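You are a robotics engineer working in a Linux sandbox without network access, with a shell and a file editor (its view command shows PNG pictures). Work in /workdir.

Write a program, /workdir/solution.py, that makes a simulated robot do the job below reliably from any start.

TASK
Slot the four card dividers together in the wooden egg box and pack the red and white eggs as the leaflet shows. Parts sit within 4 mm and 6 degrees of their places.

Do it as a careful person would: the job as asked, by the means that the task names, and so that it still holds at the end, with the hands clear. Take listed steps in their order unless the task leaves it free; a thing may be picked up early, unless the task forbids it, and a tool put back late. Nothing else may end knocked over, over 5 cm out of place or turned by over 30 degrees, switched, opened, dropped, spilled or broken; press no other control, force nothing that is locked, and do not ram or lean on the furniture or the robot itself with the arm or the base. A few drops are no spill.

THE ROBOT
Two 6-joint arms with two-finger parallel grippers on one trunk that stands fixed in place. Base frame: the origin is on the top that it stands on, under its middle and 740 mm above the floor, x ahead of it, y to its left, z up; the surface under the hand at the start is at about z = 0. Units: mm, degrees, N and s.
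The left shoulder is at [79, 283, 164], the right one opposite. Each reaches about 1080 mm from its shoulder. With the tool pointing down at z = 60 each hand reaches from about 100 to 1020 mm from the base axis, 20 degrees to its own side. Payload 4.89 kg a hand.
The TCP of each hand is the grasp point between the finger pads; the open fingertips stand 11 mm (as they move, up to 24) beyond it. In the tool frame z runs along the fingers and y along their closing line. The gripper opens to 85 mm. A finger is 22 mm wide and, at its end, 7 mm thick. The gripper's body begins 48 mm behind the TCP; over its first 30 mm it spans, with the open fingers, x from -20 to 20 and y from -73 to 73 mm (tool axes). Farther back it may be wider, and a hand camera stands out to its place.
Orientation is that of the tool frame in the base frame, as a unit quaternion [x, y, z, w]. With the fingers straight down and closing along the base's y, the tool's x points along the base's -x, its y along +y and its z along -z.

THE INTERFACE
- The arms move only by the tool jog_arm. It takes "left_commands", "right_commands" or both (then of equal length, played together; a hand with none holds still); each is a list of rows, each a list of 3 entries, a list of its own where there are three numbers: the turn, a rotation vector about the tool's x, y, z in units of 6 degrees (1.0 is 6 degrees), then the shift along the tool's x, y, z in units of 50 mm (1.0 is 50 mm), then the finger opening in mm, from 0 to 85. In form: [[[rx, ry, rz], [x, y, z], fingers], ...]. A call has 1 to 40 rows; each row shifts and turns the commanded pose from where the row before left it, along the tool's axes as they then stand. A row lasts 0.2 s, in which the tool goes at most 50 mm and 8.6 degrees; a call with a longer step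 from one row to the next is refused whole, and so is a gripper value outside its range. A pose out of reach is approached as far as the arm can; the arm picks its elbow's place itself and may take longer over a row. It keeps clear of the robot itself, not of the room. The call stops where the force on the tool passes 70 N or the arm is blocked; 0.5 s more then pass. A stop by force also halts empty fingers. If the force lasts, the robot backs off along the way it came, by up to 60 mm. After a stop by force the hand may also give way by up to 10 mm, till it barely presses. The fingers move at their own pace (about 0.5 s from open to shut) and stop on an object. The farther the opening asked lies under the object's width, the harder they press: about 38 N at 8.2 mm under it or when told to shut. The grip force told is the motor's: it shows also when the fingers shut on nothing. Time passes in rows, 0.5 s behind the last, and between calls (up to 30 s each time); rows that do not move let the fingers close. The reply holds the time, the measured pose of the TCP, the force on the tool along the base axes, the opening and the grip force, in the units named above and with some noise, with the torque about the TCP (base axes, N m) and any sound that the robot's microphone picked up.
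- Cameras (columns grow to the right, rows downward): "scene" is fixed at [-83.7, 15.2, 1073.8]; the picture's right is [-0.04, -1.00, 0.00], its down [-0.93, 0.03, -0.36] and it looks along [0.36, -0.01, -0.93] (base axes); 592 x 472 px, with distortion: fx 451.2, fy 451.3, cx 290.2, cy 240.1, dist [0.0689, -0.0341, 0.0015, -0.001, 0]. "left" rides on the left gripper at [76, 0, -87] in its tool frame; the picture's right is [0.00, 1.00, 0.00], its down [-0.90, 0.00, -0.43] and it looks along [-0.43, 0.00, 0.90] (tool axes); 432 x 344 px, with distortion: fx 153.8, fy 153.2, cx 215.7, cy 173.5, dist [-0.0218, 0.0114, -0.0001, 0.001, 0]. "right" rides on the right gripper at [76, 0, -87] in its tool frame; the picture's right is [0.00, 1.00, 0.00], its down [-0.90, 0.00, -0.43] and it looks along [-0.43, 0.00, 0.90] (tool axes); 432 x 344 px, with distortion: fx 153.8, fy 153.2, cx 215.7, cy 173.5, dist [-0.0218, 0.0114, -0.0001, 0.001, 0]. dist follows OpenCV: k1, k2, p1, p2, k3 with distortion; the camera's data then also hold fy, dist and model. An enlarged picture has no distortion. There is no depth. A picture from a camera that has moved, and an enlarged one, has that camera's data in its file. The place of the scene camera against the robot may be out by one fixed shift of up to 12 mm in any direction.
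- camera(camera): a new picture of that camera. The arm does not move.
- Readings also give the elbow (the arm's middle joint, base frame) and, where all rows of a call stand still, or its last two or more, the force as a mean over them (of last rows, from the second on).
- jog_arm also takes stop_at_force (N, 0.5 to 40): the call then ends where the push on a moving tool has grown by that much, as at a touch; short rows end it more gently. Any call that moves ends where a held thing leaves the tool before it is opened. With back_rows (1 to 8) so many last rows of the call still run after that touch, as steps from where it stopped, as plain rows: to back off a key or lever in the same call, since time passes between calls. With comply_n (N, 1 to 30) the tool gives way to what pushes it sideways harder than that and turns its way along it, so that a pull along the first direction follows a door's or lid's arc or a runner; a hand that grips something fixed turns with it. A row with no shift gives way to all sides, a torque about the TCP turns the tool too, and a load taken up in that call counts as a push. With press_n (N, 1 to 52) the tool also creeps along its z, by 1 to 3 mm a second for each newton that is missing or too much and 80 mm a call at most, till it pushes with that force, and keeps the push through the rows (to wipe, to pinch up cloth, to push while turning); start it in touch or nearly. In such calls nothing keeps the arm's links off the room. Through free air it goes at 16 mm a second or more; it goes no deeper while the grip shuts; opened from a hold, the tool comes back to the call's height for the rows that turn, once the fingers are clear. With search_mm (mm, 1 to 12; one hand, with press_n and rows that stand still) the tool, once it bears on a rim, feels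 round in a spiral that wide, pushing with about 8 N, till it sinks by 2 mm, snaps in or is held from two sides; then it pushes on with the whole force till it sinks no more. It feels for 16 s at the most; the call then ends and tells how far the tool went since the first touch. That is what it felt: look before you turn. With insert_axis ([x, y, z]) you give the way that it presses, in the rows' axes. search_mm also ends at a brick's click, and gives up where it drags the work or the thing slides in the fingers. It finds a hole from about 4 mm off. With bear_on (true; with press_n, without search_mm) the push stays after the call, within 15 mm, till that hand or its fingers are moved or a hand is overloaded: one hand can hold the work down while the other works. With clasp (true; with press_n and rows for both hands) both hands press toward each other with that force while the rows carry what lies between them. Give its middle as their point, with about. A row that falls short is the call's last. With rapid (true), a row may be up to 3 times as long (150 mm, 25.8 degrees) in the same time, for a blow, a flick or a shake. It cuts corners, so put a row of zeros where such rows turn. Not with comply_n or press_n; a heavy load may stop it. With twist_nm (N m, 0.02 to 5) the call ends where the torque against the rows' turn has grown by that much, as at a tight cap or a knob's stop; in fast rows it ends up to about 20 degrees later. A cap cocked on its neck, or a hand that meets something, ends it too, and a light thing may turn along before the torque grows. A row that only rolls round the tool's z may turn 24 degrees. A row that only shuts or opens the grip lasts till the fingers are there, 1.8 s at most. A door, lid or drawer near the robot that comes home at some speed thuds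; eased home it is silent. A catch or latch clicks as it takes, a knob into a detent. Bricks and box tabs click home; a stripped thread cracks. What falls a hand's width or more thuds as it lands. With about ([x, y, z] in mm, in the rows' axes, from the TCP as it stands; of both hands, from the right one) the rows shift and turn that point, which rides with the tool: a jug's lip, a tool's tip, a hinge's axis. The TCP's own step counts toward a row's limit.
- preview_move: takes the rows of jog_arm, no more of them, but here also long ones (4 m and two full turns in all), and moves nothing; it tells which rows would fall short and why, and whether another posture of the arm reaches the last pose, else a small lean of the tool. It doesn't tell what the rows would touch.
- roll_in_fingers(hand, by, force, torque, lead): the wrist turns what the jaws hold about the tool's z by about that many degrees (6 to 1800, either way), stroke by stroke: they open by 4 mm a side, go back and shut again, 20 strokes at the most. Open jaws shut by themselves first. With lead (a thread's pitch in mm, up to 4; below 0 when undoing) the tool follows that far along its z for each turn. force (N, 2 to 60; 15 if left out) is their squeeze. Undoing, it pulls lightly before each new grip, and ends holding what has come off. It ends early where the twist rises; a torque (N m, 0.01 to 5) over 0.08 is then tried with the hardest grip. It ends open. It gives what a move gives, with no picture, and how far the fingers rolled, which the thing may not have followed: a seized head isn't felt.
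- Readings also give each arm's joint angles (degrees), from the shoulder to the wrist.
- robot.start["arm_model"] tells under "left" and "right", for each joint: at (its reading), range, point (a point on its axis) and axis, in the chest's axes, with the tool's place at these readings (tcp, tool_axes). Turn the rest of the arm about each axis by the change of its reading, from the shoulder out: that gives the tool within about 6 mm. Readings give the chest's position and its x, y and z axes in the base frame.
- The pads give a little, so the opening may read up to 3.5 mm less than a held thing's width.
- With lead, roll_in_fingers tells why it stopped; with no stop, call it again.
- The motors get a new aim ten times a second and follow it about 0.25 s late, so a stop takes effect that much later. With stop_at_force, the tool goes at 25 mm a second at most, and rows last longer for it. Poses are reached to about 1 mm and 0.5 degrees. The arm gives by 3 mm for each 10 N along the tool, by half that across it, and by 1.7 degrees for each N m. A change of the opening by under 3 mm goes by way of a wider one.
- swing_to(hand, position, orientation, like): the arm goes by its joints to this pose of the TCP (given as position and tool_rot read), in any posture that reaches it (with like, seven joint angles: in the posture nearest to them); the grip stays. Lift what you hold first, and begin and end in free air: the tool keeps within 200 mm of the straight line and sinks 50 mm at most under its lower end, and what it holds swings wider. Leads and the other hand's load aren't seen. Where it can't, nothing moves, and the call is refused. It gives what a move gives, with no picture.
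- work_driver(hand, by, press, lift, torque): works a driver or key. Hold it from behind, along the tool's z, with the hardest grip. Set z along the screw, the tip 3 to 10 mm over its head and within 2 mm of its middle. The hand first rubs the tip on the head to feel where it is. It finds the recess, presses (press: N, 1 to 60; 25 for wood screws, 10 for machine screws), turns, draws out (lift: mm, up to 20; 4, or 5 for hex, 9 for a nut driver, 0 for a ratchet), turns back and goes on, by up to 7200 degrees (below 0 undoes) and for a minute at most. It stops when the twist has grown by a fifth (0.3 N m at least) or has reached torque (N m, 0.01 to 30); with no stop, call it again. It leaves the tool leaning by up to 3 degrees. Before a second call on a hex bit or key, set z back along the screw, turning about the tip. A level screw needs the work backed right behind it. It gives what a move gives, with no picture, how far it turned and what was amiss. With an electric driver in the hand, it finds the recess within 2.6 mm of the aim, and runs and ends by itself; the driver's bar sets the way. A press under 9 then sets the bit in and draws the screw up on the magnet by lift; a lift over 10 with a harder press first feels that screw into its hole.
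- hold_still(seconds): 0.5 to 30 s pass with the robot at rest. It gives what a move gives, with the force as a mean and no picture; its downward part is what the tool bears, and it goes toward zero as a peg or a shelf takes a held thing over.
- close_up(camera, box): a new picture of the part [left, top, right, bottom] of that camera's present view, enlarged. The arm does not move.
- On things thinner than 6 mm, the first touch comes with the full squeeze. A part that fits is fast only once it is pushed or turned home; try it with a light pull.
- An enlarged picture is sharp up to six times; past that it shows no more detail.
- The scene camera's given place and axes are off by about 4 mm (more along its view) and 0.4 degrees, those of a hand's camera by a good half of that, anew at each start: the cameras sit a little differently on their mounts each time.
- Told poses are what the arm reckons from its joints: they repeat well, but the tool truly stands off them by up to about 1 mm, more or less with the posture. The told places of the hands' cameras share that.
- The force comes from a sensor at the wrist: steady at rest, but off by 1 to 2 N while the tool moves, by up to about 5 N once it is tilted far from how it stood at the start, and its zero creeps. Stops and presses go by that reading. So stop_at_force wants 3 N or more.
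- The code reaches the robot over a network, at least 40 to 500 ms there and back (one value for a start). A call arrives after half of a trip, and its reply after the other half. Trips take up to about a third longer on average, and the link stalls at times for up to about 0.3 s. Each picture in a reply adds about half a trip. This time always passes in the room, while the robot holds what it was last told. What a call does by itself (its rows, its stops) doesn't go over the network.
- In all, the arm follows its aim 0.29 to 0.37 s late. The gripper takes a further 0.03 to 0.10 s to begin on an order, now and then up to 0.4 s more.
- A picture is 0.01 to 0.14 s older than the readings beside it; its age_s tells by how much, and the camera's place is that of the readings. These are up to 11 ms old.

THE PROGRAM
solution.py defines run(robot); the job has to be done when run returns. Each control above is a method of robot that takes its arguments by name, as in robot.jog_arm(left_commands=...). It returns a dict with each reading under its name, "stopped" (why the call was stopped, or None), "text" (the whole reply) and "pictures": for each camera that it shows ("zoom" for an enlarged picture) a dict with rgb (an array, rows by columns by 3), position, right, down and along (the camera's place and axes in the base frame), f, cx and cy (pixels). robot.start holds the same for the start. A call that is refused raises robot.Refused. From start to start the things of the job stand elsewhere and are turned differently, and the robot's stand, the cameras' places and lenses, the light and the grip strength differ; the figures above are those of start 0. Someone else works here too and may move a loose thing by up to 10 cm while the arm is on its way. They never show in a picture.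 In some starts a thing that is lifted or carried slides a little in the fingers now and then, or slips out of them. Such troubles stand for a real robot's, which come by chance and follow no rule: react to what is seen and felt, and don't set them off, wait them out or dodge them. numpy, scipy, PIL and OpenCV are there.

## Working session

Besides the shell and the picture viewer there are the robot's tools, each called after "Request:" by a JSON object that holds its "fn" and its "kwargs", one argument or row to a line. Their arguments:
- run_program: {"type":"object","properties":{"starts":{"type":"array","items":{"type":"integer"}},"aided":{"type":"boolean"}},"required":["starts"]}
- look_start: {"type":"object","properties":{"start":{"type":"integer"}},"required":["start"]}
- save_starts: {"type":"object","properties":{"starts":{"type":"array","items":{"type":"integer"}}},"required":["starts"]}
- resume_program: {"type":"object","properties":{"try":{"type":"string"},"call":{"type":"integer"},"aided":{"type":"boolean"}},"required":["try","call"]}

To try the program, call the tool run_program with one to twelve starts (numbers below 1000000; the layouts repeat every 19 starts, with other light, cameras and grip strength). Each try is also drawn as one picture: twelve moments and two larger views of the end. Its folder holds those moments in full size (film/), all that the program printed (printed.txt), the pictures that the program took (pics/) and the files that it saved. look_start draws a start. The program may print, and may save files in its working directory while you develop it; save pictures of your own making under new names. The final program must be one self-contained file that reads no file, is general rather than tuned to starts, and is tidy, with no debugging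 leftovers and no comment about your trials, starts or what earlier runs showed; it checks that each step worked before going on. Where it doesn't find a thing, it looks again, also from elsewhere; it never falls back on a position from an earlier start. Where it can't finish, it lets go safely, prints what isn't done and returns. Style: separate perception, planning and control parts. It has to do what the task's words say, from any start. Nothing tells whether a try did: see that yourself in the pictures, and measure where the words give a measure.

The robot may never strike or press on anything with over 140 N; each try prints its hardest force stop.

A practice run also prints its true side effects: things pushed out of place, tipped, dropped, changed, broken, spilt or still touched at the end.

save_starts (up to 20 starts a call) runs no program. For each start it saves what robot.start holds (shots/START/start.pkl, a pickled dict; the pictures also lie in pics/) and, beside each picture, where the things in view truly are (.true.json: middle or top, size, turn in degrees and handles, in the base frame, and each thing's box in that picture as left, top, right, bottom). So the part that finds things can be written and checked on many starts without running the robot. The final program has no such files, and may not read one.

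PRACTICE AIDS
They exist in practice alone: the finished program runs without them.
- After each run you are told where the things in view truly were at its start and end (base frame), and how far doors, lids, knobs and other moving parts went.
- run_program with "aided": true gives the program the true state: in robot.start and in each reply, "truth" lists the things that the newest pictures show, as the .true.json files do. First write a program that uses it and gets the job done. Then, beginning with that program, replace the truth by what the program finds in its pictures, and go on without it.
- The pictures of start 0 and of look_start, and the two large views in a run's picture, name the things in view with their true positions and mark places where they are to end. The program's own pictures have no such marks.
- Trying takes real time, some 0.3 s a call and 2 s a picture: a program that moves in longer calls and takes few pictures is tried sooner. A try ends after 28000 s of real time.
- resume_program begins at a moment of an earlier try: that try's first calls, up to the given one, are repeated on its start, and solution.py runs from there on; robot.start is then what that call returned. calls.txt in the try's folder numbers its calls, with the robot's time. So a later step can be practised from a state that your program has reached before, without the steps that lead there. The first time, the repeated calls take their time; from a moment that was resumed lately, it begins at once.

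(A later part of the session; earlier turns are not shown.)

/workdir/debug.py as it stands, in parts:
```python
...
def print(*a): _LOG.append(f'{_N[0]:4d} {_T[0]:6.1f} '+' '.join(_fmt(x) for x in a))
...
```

Request:
{"fn": "run_program", "kwargs": {
  "starts": [2013,2014,2015,2016,2017,2018,2019,2020,2021,2022,2023,2024]
}}

```text
start 2013: the program ran to its end; ended at 724 s after 493 calls; force stops 0; side effects: none; picture: runs/027_start2013/film.png
truly, at the start (base frame, mm): wooden egg box middle [315.0, 16.0, 21.0], turned -89.0 degrees; card divider middle [239.0, 225.0, 22.0], turned -90.0 degrees; card divider middle [281.0, 225.0, 22.0], turned -90.0 degrees; card divider middle [323.0, 225.0, 22.0], turned -90.0 degrees; card divider middle [365.0, 225.0, 22.0], turned -90.0 degrees; red salted egg middle [152.0, 40.0, 29.0], turned 155.0 degrees; red salted egg middle [357.0, -224.0, 33.0], turned 95.0 degrees; red salted egg middle [145.0, -301.0, 29.0], turned -145.0 degrees; red salted egg middle [219.0, -425.0, 29.0], turned -78.0 degrees; red salted egg middle [124.0, -129.0, 29.0], turned 157.0 degrees; white boiled egg middle [447.0, -254.0, 29.0], turned 30.0 degrees; white boiled egg middle [430.0, -138.0, 29.0], turned -75.0 degrees; white boiled egg middle [352.0, -150.0, 33.0], turned -142.0 degrees; white boiled egg middle [147.0, -211.0, 20.0], turned -86.0 degrees; egg leaflet middle [620.0, -47.0, 133.0], turned -91.0 degrees; pulp egg tray middle [312.0, -255.0, 8.0], turned -90.0 degrees
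truly, at the end (base frame, mm): wooden egg box middle [315.0, 16.0, 21.0], turned -89.0 degrees; card divider middle [290.0, 16.0, 28.0], turned -90.0 degrees; card divider middle [316.0, -9.0, 28.0], turned -179.0 degrees; card divider middle [342.0, 17.0, 28.0], turned -90.0 degrees; card divider middle [315.0, 42.0, 28.0], turned -179.0 degrees; red salted egg middle [368.0, -35.0, 43.0], turned 130.0 degrees; red salted egg middle [264.0, 68.0, 43.0], turned -104.0 degrees; red salted egg middle [264.0, -36.0, 43.0], turned -93.0 degrees; red salted egg middle [316.0, 17.0, 43.0], turned 27.0 degrees; red salted egg middle [367.0, 68.0, 43.0], turned -151.0 degrees; white boiled egg middle [264.0, 15.0, 43.0], turned 126.0 degrees; white boiled egg middle [368.0, 17.0, 43.0], turned -108.0 degrees; white boiled egg middle [315.0, 68.0, 43.0], turned -19.0 degrees; white boiled egg middle [317.0, -35.0, 43.0], turned -51.0 degrees; yellow t-shirt middle [343.0, -537.0, 32.0], its own corners (two of the hem, then the upper outer ends) [[347.0, -616.0, 1.0], [339.0, -544.0, 1.0], [441.0, -488.0, 1.0], [266.0, -592.0, 1.0]], the middle of its top edge [365.0, -453.0, 5.0], 21% lying open
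Looking again: the left hand has lost what it held.
Looking again: a card isn't where it was.
Looking again: the left hand has lost what it held.
The dividers are slotted and the eggs packed.

start 2014: the program ran to its end; ended at 654 s after 343 calls; force stops 0; side effects: none; picture: runs/027_start2014/film.png
truly, at the start (base frame, mm): 
truly, at the end (base frame, mm): wooden egg box middle [315.0, 73.0, 21.0], turned -99.0 degrees; card divider middle [289.0, 76.0, 28.0], turned -99.0 degrees; card divider middle [311.0, 47.0, 28.0], turned 171.0 degrees; card divider middle [341.0, 69.0, 28.0], turned -98.0 degrees; card divider middle [319.0, 99.0, 28.0], turned 171.0 degrees; red salted egg middle [257.0, 30.0, 43.0], turned 142.0 degrees; red salted egg middle [373.0, 116.0, 43.0], turned 129.0 degrees; red salted egg middle [272.0, 132.0, 43.0], turned -100.0 degrees; red salted egg middle [359.0, 15.0, 43.0], turned 18.0 degrees; red salted egg middle [315.0, 74.0, 43.0], turned -150.0 degrees; white boiled egg middle [366.0, 66.0, 43.0], turned 25.0 degrees; white boiled egg middle [264.0, 82.0, 43.0], turned -80.0 degrees; white boiled egg middle [307.0, 23.0, 43.0], turned -20.0 degrees; white boiled egg middle [324.0, 124.0, 43.0], turned 92.0 degrees; yellow t-shirt middle [343.0, -437.0, 32.0], its own corners (two of the hem, then the upper outer ends) [[347.0, -516.0, 1.0], [339.0, -444.0, 1.0], [441.0, -388.0, 1.0], [266.0, -492.0, 1.0]], the middle of its top edge [365.0, -353.0, 5.0], 21% lying open
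The dividers are slotted and the eggs packed.

start 2015: the program ran to its end; ended at 832 s after 475 calls; force stops 0; side effects: none; picture: runs/027_start2015/film.png
truly, at the start (base frame, mm): wooden egg box middle [252.0, 40.0, 21.0], turned -90.0 degrees; card divider middle [187.0, 287.0, 22.0], turned -75.0 degrees; card divider middle [227.0, 298.0, 22.0], turned -75.0 degrees; card divider middle [268.0, 308.0, 22.0], turned -75.0 degrees; card divider middle [309.0, 319.0, 22.0], turned -75.0 degrees; red salted egg middle [422.0, 24.0, 29.0], turned -2.0 degrees; red salted egg middle [106.0, -142.0, 29.0], turned -134.0 degrees; red salted egg middle [44.0, -258.0, 23.0], turned -9.0 degrees; red salted egg middle [413.0, -132.0, 29.0], turned -127.0 degrees; red salted egg middle [449.0, -243.0, 29.0], turned 93.0 degrees; white boiled egg middle [103.0, -214.0, 29.0], turned 8.0 degrees; white boiled egg middle [118.0, 11.0, 29.0], turned -30.0 degrees; white boiled egg middle [431.0, -204.0, 21.0], turned -89.0 degrees; white boiled egg middle [338.0, -84.0, 29.0], turned -93.0 degrees; egg leaflet middle [567.0, 67.0, 133.0], turned -89.0 degrees; yellow t-shirt middle [293.0, -487.0, 32.0], its own corners (two of the hem, then the upper outer ends) [[298.0, -566.0, 1.0], [289.0, -494.0, 1.0], [391.0, -437.0, 1.0], [216.0, -542.0, 1.0]], the middle of its top edge [315.0, -403.0, 5.0], 21% lying open
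truly, at the end (base frame, mm): 
Looking again: the left hand has lost what it held.
Looking again: the right hand has lost what it held.
Looking again: the right hand has lost what it held.
The dividers are slotted and the eggs packed.

start 2016: the program ran to its end; ended at 592 s after 372 calls; force stops 0; side effects: none; picture: runs/027_start2016/film.png
truly, at the start (base frame, mm): 
truly, at the end (base frame, mm): wooden egg box middle [326.0, 95.0, 21.0], turned -113.0 degrees; card divider middle [302.0, 104.0, 28.0], turned -113.0 degrees; card divider middle [316.0, 70.0, 28.0], turned 157.0 degrees; card divider middle [350.0, 84.0, 28.0], turned -113.0 degrees; card divider middle [337.0, 118.0, 28.0], turned 157.0 degrees; red salted egg middle [353.0, 27.0, 43.0], turned -102.0 degrees; red salted egg middle [258.0, 68.0, 43.0], turned 100.0 degrees; red salted egg middle [299.0, 162.0, 43.0], turned -149.0 degrees; red salted egg middle [393.0, 121.0, 43.0], turned 22.0 degrees; red salted egg middle [325.0, 95.0, 43.0], turned 40.0 degrees; white boiled egg middle [346.0, 142.0, 43.0], turned 142.0 degrees; white boiled egg middle [305.0, 47.0, 43.0], turned 52.0 degrees; white boiled egg middle [278.0, 116.0, 43.0], turned -139.0 degrees; white boiled egg middle [374.0, 74.0, 43.0], turned -125.0 degrees; yellow t-shirt middle [343.0, -437.0, 32.0], its own corners (two of the hem, then the upper outer ends) [[347.0, -516.0, 1.0], [339.0, -444.0, 1.0], [441.0, -388.0, 1.0], [266.0, -492.0, 1.0]], the middle of its top edge [365.0, -353.0, 5.0], 21% lying open; egg leaflet middle [620.0, 127.0, 133.0], turned -88.0 degrees
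The dividers are slotted and the eggs packed.

start 2017: the program ran to its end; ended at 526 s after 394 calls; force stops 0; side effects: none; picture: runs/027_start2017/film.png
truly, at the start (base frame, mm): 
truly, at the end (base frame, mm): wooden egg box middle [269.0, 1.0, 21.0], turned -3.0 degrees; card divider middle [268.0, -26.0, 28.0], turned 177.0 degrees; card divider middle [243.0, 1.0, 28.0], turned -93.0 degrees; card divider middle [270.0, 26.0, 28.0], turned 177.0 degrees; card divider middle [295.0, -1.0, 28.0], turned -93.0 degrees; red salted egg middle [216.0, -48.0, 43.0], turned -141.0 degrees; red salted egg middle [220.0, 55.0, 43.0], turned 31.0 degrees; red salted egg middle [271.0, 2.0, 43.0], turned 35.0 degrees; red salted egg middle [324.0, 49.0, 43.0], turned 33.0 degrees; red salted egg middle [317.0, -53.0, 43.0], turned -165.0 degrees; white boiled egg middle [322.0, -2.0, 43.0], turned -24.0 degrees; white boiled egg middle [271.0, 53.0, 43.0], turned 18.0 degrees; white boiled egg middle [218.0, 4.0, 43.0], turned 60.0 degrees; white boiled egg middle [267.0, -51.0, 43.0], turned 169.0 degrees; yellow t-shirt middle [343.0, -537.0, 32.0], its own corners (two of the hem, then the upper outer ends) [[347.0, -616.0, 1.0], [339.0, -544.0, 1.0], [441.0, -488.0, 1.0], [266.0, -592.0, 1.0]], the middle of its top edge [365.0, -453.0, 5.0], 21% lying open
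Looking again: the box didn't stay put while it was measured.
The dividers are slotted and the eggs packed.

start 2018: the program ran to its end; ended at 454 s after 329 calls; force stops 0; side effects: none; picture: runs/027_start2018/film.png
truly, at the start (base frame, mm): wooden egg box middle [355.0, 93.0, 21.0], turned -111.0 degrees; card divider middle [233.0, 338.0, 22.0], turned -91.0 degrees; card divider middle [275.0, 337.0, 22.0], turned -91.0 degrees; card divider middle [317.0, 336.0, 22.0], turned -91.0 degrees; card divider middle [359.0, 336.0, 22.0], turned -91.0 degrees; red salted egg middle [143.0, 127.0, 29.0], turned 68.0 degrees; red salted egg middle [119.0, 38.0, 29.0], turned -118.0 degrees; red salted egg middle [136.0, -289.0, 29.0], turned 112.0 degrees; red salted egg middle [113.0, -94.0, 29.0], turned -116.0 degrees; red salted egg middle [451.0, -107.0, 29.0], turned -134.0 degrees; white boiled egg middle [144.0, -176.0, 29.0], turned 138.0 degrees; white boiled egg middle [280.0, -290.0, 29.0], turned -52.0 degrees; white boiled egg middle [344.0, -111.0, 33.0], turned -111.0 degrees; white boiled egg middle [460.0, -259.0, 29.0], turned -17.0 degrees; egg leaflet middle [612.0, 18.0, 133.0], turned -86.0 degrees; pulp egg tray middle [312.0, -155.0, 8.0], turned -90.0 degrees
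truly, at the end (base frame, mm): wooden egg box middle [355.0, 93.0, 21.0], turned -111.0 degrees; card divider middle [331.0, 103.0, 28.0], turned -111.0 degrees; card divider middle [346.0, 69.0, 28.0], turned 159.0 degrees; card divider middle [380.0, 84.0, 28.0], turned -111.0 degrees; card divider middle [365.0, 117.0, 28.0], turned 158.0 degrees; red salted egg middle [422.0, 123.0, 43.0], turned -18.0 degrees; red salted egg middle [385.0, 26.0, 43.0], turned -174.0 degrees; red salted egg middle [290.0, 65.0, 43.0], turned 47.0 degrees; red salted egg middle [356.0, 94.0, 43.0], turned -167.0 degrees; red salted egg middle [327.0, 160.0, 43.0], turned -66.0 degrees; white boiled egg middle [404.0, 74.0, 43.0], turned 106.0 degrees; white boiled egg middle [336.0, 45.0, 43.0], turned -50.0 degrees; white boiled egg middle [308.0, 113.0, 43.0], turned -101.0 degrees; white boiled egg middle [374.0, 142.0, 43.0], turned 7.0 degrees; yellow t-shirt middle [343.0, -437.0, 32.0], its own corners (two of the hem, then the upper outer ends) [[347.0, -516.0, 1.0], [339.0, -444.0, 1.0], [441.0, -388.0, 1.0], [266.0, -492.0, 1.0]], the middle of its top edge [365.0, -353.0, 5.0], 21% lying open
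The dividers are slotted and the eggs packed.

start 2019: the program ran to its end; ended at 848 s after 561 calls; force stops 0; side effects: none; picture: runs/027_start2019/film.png
truly, at the start (base frame, mm): 
truly, at the end (base frame, mm): wooden egg box middle [392.0, -88.0, 21.0], turned 177.0 degrees; card divider middle [391.0, -114.0, 28.0], turned 176.0 degrees; card divider middle [418.0, -90.0, 28.0], turned -93.0 degrees; card divider middle [394.0, -62.0, 28.0], turned 177.0 degrees; card divider middle [367.0, -87.0, 28.0], turned -93.0 degrees; red salted egg middle [344.0, -33.0, 43.0], turned -84.0 degrees; red salted egg middle [441.0, -142.0, 43.0], turned -128.0 degrees; red salted egg middle [447.0, -38.0, 43.0], turned 2.0 degrees; red salted egg middle [394.0, -88.0, 43.0], turned 91.0 degrees; red salted egg middle [338.0, -135.0, 43.0], turned -74.0 degrees; white boiled egg middle [445.0, -90.0, 43.0], turned -77.0 degrees; white boiled egg middle [395.0, -35.0, 43.0], turned 176.0 degrees; white boiled egg middle [389.0, -139.0, 43.0], turned 125.0 degrees; white boiled egg middle [341.0, -86.0, 43.0], turned -98.0 degrees; yellow t-shirt middle [343.0, -637.0, 32.0], its own corners (two of the hem, then the upper outer ends) [[348.0, -716.0, 1.0], [339.0, -644.0, 1.0], [441.0, -587.0, 1.0], [266.0, -692.0, 1.0]], the middle of its top edge [365.0, -553.0, 5.0], 21% lying open
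Looking again: the left hand has lost what it held.
Looking again: the left hand has lost what it held.
Looking again: the right hand has lost what it held.
The dividers are slotted and the eggs packed.

start 2020: the program ran to its end; ended at 645 s after 406 calls; force stops 0; side effects: none; picture: runs/027_start2020/film.png
truly, at the start (base frame, mm): wooden egg box middle [333.0, 68.0, 21.0], turned 172.0 degrees; card divider middle [189.0, 275.0, 22.0], turned -90.0 degrees; card divider middle [231.0, 275.0, 22.0], turned -90.0 degrees; card divider middle [273.0, 275.0, 22.0], turned -90.0 degrees; card divider middle [315.0, 275.0, 22.0], turned -90.0 degrees; red salted egg middle [59.0, -200.0, 20.0], turned -162.0 degrees; red salted egg middle [218.0, -389.0, 21.0], turned 128.0 degrees; red salted egg middle [72.0, -127.0, 29.0], turned -114.0 degrees; red salted egg middle [102.0, -23.0, 29.0], turned 16.0 degrees; red salted egg middle [302.0, -73.0, 29.0], turned -103.0 degrees; white boiled egg middle [308.0, -356.0, 29.0], turned 170.0 degrees; white boiled egg middle [115.0, -246.0, 20.0], turned -5.0 degrees; white boiled egg middle [435.0, -225.0, 29.0], turned -17.0 degrees; white boiled egg middle [417.0, -106.0, 29.0], turned -41.0 degrees; egg leaflet middle [569.0, 36.0, 133.0], turned -90.0 degrees; yellow t-shirt middle [293.0, -487.0, 32.0], its own corners (two of the hem, then the upper outer ends) [[298.0, -566.0, 1.0], [289.0, -494.0, 1.0], [391.0, -437.0, 1.0], [216.0, -542.0, 1.0]], the middle of its top edge [315.0, -403.0, 5.0], 21% lying open
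truly, at the end (base frame, mm): wooden egg box middle [333.0, 68.0, 21.0], turned 172.0 degrees; card divider middle [330.0, 42.0, 28.0], turned 172.0 degrees; card divider middle [359.0, 64.0, 28.0], turned -98.0 degrees; card divider middle [337.0, 93.0, 28.0], turned 172.0 degrees; card divider middle [308.0, 72.0, 28.0], turned -98.0 degrees; red salted egg middle [333.0, 69.0, 43.0], turned 147.0 degrees; red salted egg middle [275.0, 25.0, 43.0], turned -46.0 degrees; red salted egg middle [390.0, 113.0, 43.0], turned -115.0 degrees; red salted egg middle [377.0, 9.0, 43.0], turned -38.0 degrees; red salted egg middle [290.0, 125.0, 43.0], turned -39.0 degrees; white boiled egg middle [384.0, 62.0, 43.0], turned 145.0 degrees; white boiled egg middle [326.0, 16.0, 43.0], turned -65.0 degrees; white boiled egg middle [282.0, 75.0, 43.0], turned 83.0 degrees; white boiled egg middle [340.0, 120.0, 43.0], turned 81.0 degrees; yellow t-shirt middle [293.0, -487.0, 31.0], its own corners (two of the hem, then the upper outer ends) [[298.0, -566.0, 1.0], [289.0, -494.0, 1.0], [391.0, -437.0, 1.0], [216.0, -542.0, 1.0]], the middle of its top edge [315.0, -403.0, 5.0], 21% lying open
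The dividers are slotted and the eggs packed.

start 2021: the program ran to its end; ended at 727 s after 394 calls; force stops 0; side effects: none; picture: runs/027_start2021/film.png
truly, at the start (base frame, mm): 
truly, at the end (base frame, mm): wooden egg box middle [285.0, 113.0, 21.0], turned -87.0 degrees; card divider middle [259.0, 111.0, 28.0], turned -87.0 degrees; card divider middle [286.0, 87.0, 28.0], turned -177.0 degrees; card divider middle [310.0, 115.0, 28.0], turned -87.0 degrees; card divider middle [283.0, 139.0, 28.0], turned -177.0 degrees; red salted egg middle [231.0, 162.0, 43.0], turned -12.0 degrees; red salted egg middle [334.0, 167.0, 43.0], turned -106.0 degrees; red salted egg middle [338.0, 64.0, 43.0], turned -129.0 degrees; red salted egg middle [236.0, 58.0, 43.0], turned -27.0 degrees; red salted egg middle [285.0, 113.0, 43.0], turned -96.0 degrees; white boiled egg middle [336.0, 116.0, 43.0], turned -42.0 degrees; white boiled egg middle [282.0, 165.0, 43.0], turned 96.0 degrees; white boiled egg middle [233.0, 110.0, 43.0], turned 102.0 degrees; white boiled egg middle [287.0, 61.0, 43.0], turned -62.0 degrees; yellow t-shirt middle [343.0, -438.0, 31.0], its own corners (two of the hem, then the upper outer ends) [[347.0, -516.0, 1.0], [339.0, -444.0, 1.0], [441.0, -388.0, 1.0], [266.0, -492.0, 1.0]], the middle of its top edge [365.0, -353.0, 5.0], 20% lying open; divider block middle [300.0, 338.0, 8.0], turned -85.0 degrees
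Looking again: the right hand has lost what it held.
The dividers are slotted and the eggs packed.

start 2022: the program ran to its end; ended at 524 s after 357 calls; force stops 0; side effects: none; picture: runs/027_start2022/film.png
truly, at the start (base frame, mm): 
truly, at the end (base frame, mm): 
The dividers are slotted and the eggs packed.

start 2023: the program ran to its end; ended at 566 s after 357 calls; force stops 0; side effects: none; picture: runs/027_start2023/film.png
truly, at the start (base frame, mm): 
truly, at the end (base frame, mm): wooden egg box middle [285.0, 80.0, 21.0], turned -92.0 degrees; card divider middle [260.0, 80.0, 28.0], turned -92.0 degrees; card divider middle [285.0, 53.0, 28.0], turned 178.0 degrees; card divider middle [311.0, 79.0, 28.0], turned -92.0 degrees; card divider middle [286.0, 106.0, 28.0], turned 178.0 degrees; red salted egg middle [335.0, 26.0, 43.0], turned -73.0 degrees; red salted egg middle [235.0, 132.0, 43.0], turned 167.0 degrees; red salted egg middle [285.0, 80.0, 43.0], turned -124.0 degrees; red salted egg middle [338.0, 130.0, 43.0], turned 61.0 degrees; red salted egg middle [232.0, 30.0, 43.0], turned -155.0 degrees; white boiled egg middle [337.0, 79.0, 43.0], turned 33.0 degrees; white boiled egg middle [233.0, 81.0, 43.0], turned 147.0 degrees; white boiled egg middle [287.0, 131.0, 43.0], turned 101.0 degrees; white boiled egg middle [284.0, 28.0, 43.0], turned 134.0 degrees; yellow t-shirt middle [343.0, -437.0, 32.0], its own corners (two of the hem, then the upper outer ends) [[347.0, -516.0, 1.0], [339.0, -444.0, 1.0], [441.0, -388.0, 1.0], [266.0, -492.0, 1.0]], the middle of its top edge [365.0, -353.0, 5.0], 21% lying open; egg leaflet middle [610.0, 162.0, 133.0],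 turned -88.0 degrees
The dividers are slotted and the eggs packed.

start 2024: the program ran to its end; ended at 486 s after 343 calls; force stops 0; side effects: none; picture: runs/027_start2024/film.png
truly, at the start (base frame, mm): 
truly, at the end (base frame, mm): wooden egg box middle [209.0, -5.0, 21.0], turned 58.0 degrees; card divider middle [187.0, 9.0, 28.0], turned -122.0 degrees; card divider middle [223.0, 17.0, 28.0], turned -32.0 degrees; card divider middle [231.0, -19.0, 28.0], turned -122.0 degrees; card divider middle [195.0, -27.0, 28.0], turned 148.0 degrees; red salted egg middle [209.0, -5.0, 43.0], turned -177.0 degrees; red salted egg middle [281.0, 12.0, 43.0], turned 13.0 degrees; red salted egg middle [226.0, -76.0, 43.0], turned -156.0 degrees; red salted egg middle [193.0, 66.0, 43.0], turned 180.0 degrees; red salted egg middle [139.0, -21.0, 43.0], turned -116.0 degrees; white boiled egg middle [237.0, 39.0, 43.0], turned -75.0 degrees; white boiled egg middle [164.0, 22.0, 43.0], turned 92.0 degrees; white boiled egg middle [253.0, -33.0, 43.0], turned -106.0 degrees; white boiled egg middle [182.0, -49.0, 43.0], turned 41.0 degrees; yellow t-shirt middle [293.0, -537.0, 32.0], its own corners (two of the hem, then the upper outer ends) [[298.0, -616.0, 1.0], [289.0, -544.0, 1.0], [391.0, -487.0, 1.0], [216.0, -592.0, 1.0]], the middle of its top edge [315.0, -453.0, 5.0], 21% lying open
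The dividers are slotted and the eggs packed.
```

```bash
cd /workdir; cat ends.py; python3 - <<'E'
import numpy as np
T={2013:((315,16,-89),[(290,16,-90),(316,-9,-179),(342,17,-90),(315,42,-179)],[(368,-35),(264,68),(264,-36),(316,17),(367,68)],[(264,15),(368,17),(315,68),(317,-35)]),
2014:((315,73,-99),[(289,76,-99),(311,47,171),(341,69,-98),(319,99,171)],[(257,30),(373,116),(272,132),(359,15),(315,74)],[(366,66),(264,82),(307,23),(324,124)]),
2016:((326,95,-113),[(302,104,-113),(316,70,157),(350,84,-113),(337,118,157)],[(353,27),(258,68),(299,162),(393,121),(325,95)],[(346,142),(305,47),(278,116),(374,74)]),
2017:((269,1,-3),[(268,-26,177),(243,1,-93),(270,26,177),(295,-1,-93)],[(216,-48),(220,55),(271,2),(324,49),(317,-53)],[(322,-2),(271,53),(218,4),(267,-51)]),
2018:((355,93,-111),[(331,103,-111),(346,69,159),(380,84,-111),(365,117,158)],[(422,123),(385,26),(290,65),(356,94),(327,160)],[(404,74),(336,45),(308,113),(374,142)]),
2019:((392,-88,177),[(391,-114,176),(418,-90,-93),(394,-62,177),(367,-87,-93)],[(344,-33),(441,-142),(447,-38),(394,-88),(338,-135)],[(445,-90),(395,-35),(389,-139),(341,-86)]),
2020:((333,68,172),[(330,42,172),(359,64,-98),(337,93,172),(308,72,-98)],[(333,69),(275,25),(390,113),(377,9),(290,125)],[(384,62),(326,16),(282,75),(340,120)]),
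2021:((285,113,-87),[(259,111,-87),(286,87,-177),(310,115,-87),(283,139,-177)],[(231,162),(334,167),(338,64),(236,58),(285,113)],[(336,116),(282,165),(233,110),(287,61)]),
2023:((285,80,-92),[(260,80,-92),(285,53,178),(311,79,-92),(286,106,178)],[(335,26),(235,132),(285,80),(338,130),(232,30)],[(337,79),(233,81),(287,131),(284,28)]),
2024:((209,-5,58),[(187,9,-122),(223,17,-32),(231,-19,-122),(195,-27,148)],[(209,-5),(281,12),(226,-76),(193,66),(139,-21)],[(237,39),(164,22),(253,-33),(182,-49)])}
for s,(b,c,r,w) in T.items():
    a=np.radians(b[2]); R=np.array([[np.cos(a),-np.sin(a)],[np.sin(a),np.cos(a)]]); L=lambda p:(np.array(p,float)[:,:2]-b[:2])@R
    C=L(c); E=L(r+w); k=np.round(E/52)
    print(s,'cards %.1f mm %d deg'%(np.linalg.norm(C-26*np.round(C/26),axis=1).max(),max(abs((x[2]-b[2]+45)%90-45) for x in c)),'eggs %.1f mm'%np.linalg.norm(E-52*k,axis=1).max(),'pattern',(k.sum(1)%2).astype(int),len({tuple(x) for x in k}))
E
python3 ends.py 027 2015 2022
```

```text
import cv2,numpy as np,sys
ims=[cv2.imread(f'runs/{sys.argv[1]}_start{n}/film.png')[610:910,150:510].copy() for n in sys.argv[2:]]
for im,n in zip(ims,sys.argv[2:]): cv2.putText(im,n,(3,18),0,0.6,(255,255,255),2)
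ims+=[ims[0]*0]*(-len(ims)%3)
cv2.imwrite('tmp/o.png',np.vstack([np.hstack(ims[i:i+3]) for i in range(0,len(ims),3)]))
2013 cards 1.1 mm 1 deg eggs 2.1 mm pattern [0 0 0 0 0 1 1 1 1] 9
2014 cards 1.1 mm 1 deg eggs 1.7 mm pattern [0 0 0 0 0 1 1 1 1] 9
2016 cards 1.3 mm 0 deg eggs 1.9 mm pattern [0 0 0 0 0 1 1 1 1] 9
2017 cards 1.4 mm 0 deg eggs 2.2 mm pattern [0 0 0 0 0 1 1 1 1] 9
2018 cards 0.8 mm 1 deg eggs 2.9 mm pattern [0 0 0 0 0 1 1 1 1] 9
2019 cards 1.0 mm 1 deg eggs 2.3 mm pattern [0 0 0 0 0 1 1 1 1] 9
2020 cards 0.8 mm 0 deg eggs 2.1 mm pattern [0 0 0 0 0 1 1 1 1] 9
2021 cards 1.2 mm 0 deg eggs 1.7 mm pattern [0 0 0 0 0 1 1 1 1] 9
2023 cards 1.4 mm 0 deg eggs 1.8 mm pattern [0 0 0 0 0 1 1 1 1] 9
2024 cards 0.2 mm 0 deg eggs 1.7 mm pattern [0 0 0 0 0 1 1 1 1] 9
```

View /workdir/tmp/o.png

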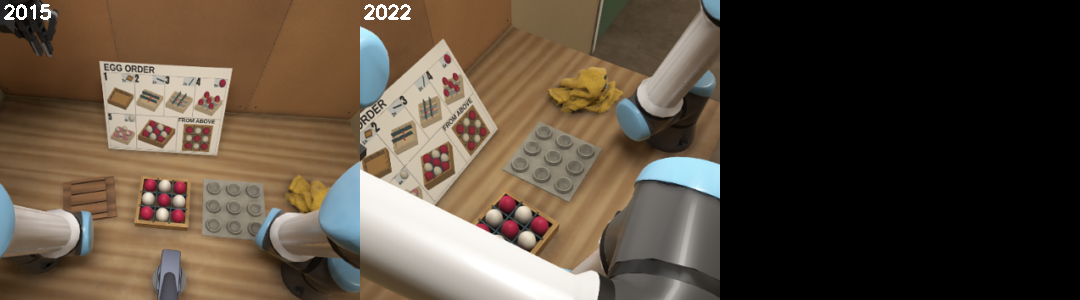

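```bash
cd /workdir && python3 - <<'E'
import cv2,glob,numpy as np
ims=[cv2.resize(cv2.imread(sorted(glob.glob(f'runs/027_start{n}/pics/*.png'))[-10]),None,fx=1.5,fy=1.5) for n in (2015,2022)]
cv2.imwrite('tmp/o.png',np.hstack(ims))
E
cmp solution.py runs/027_start2024/solution.py && echo same
```

```text
same
```

View /workdir/tmp/o.png

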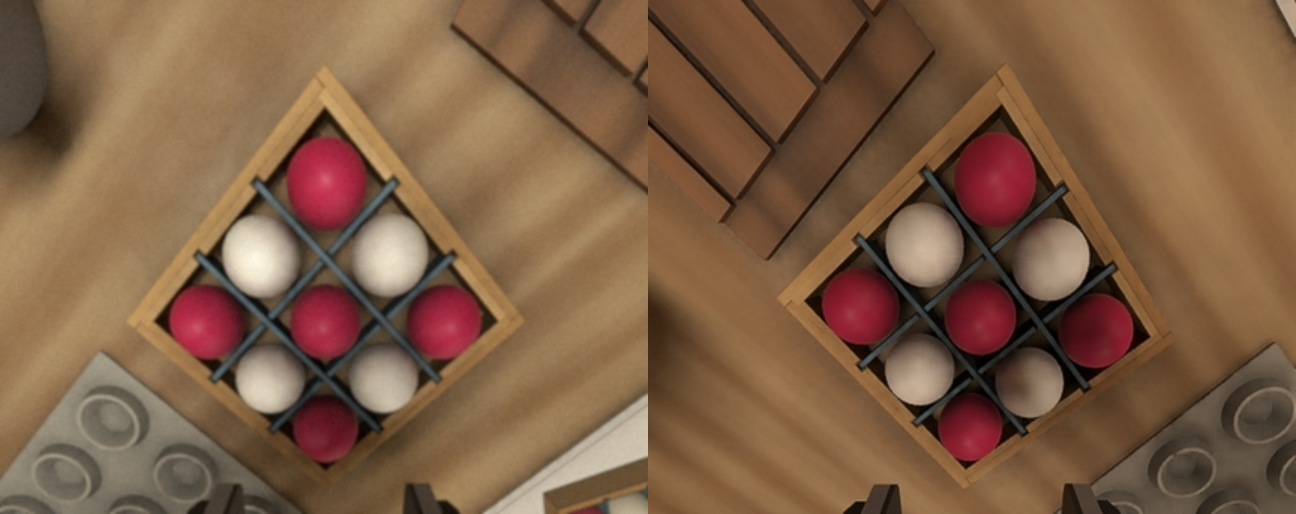

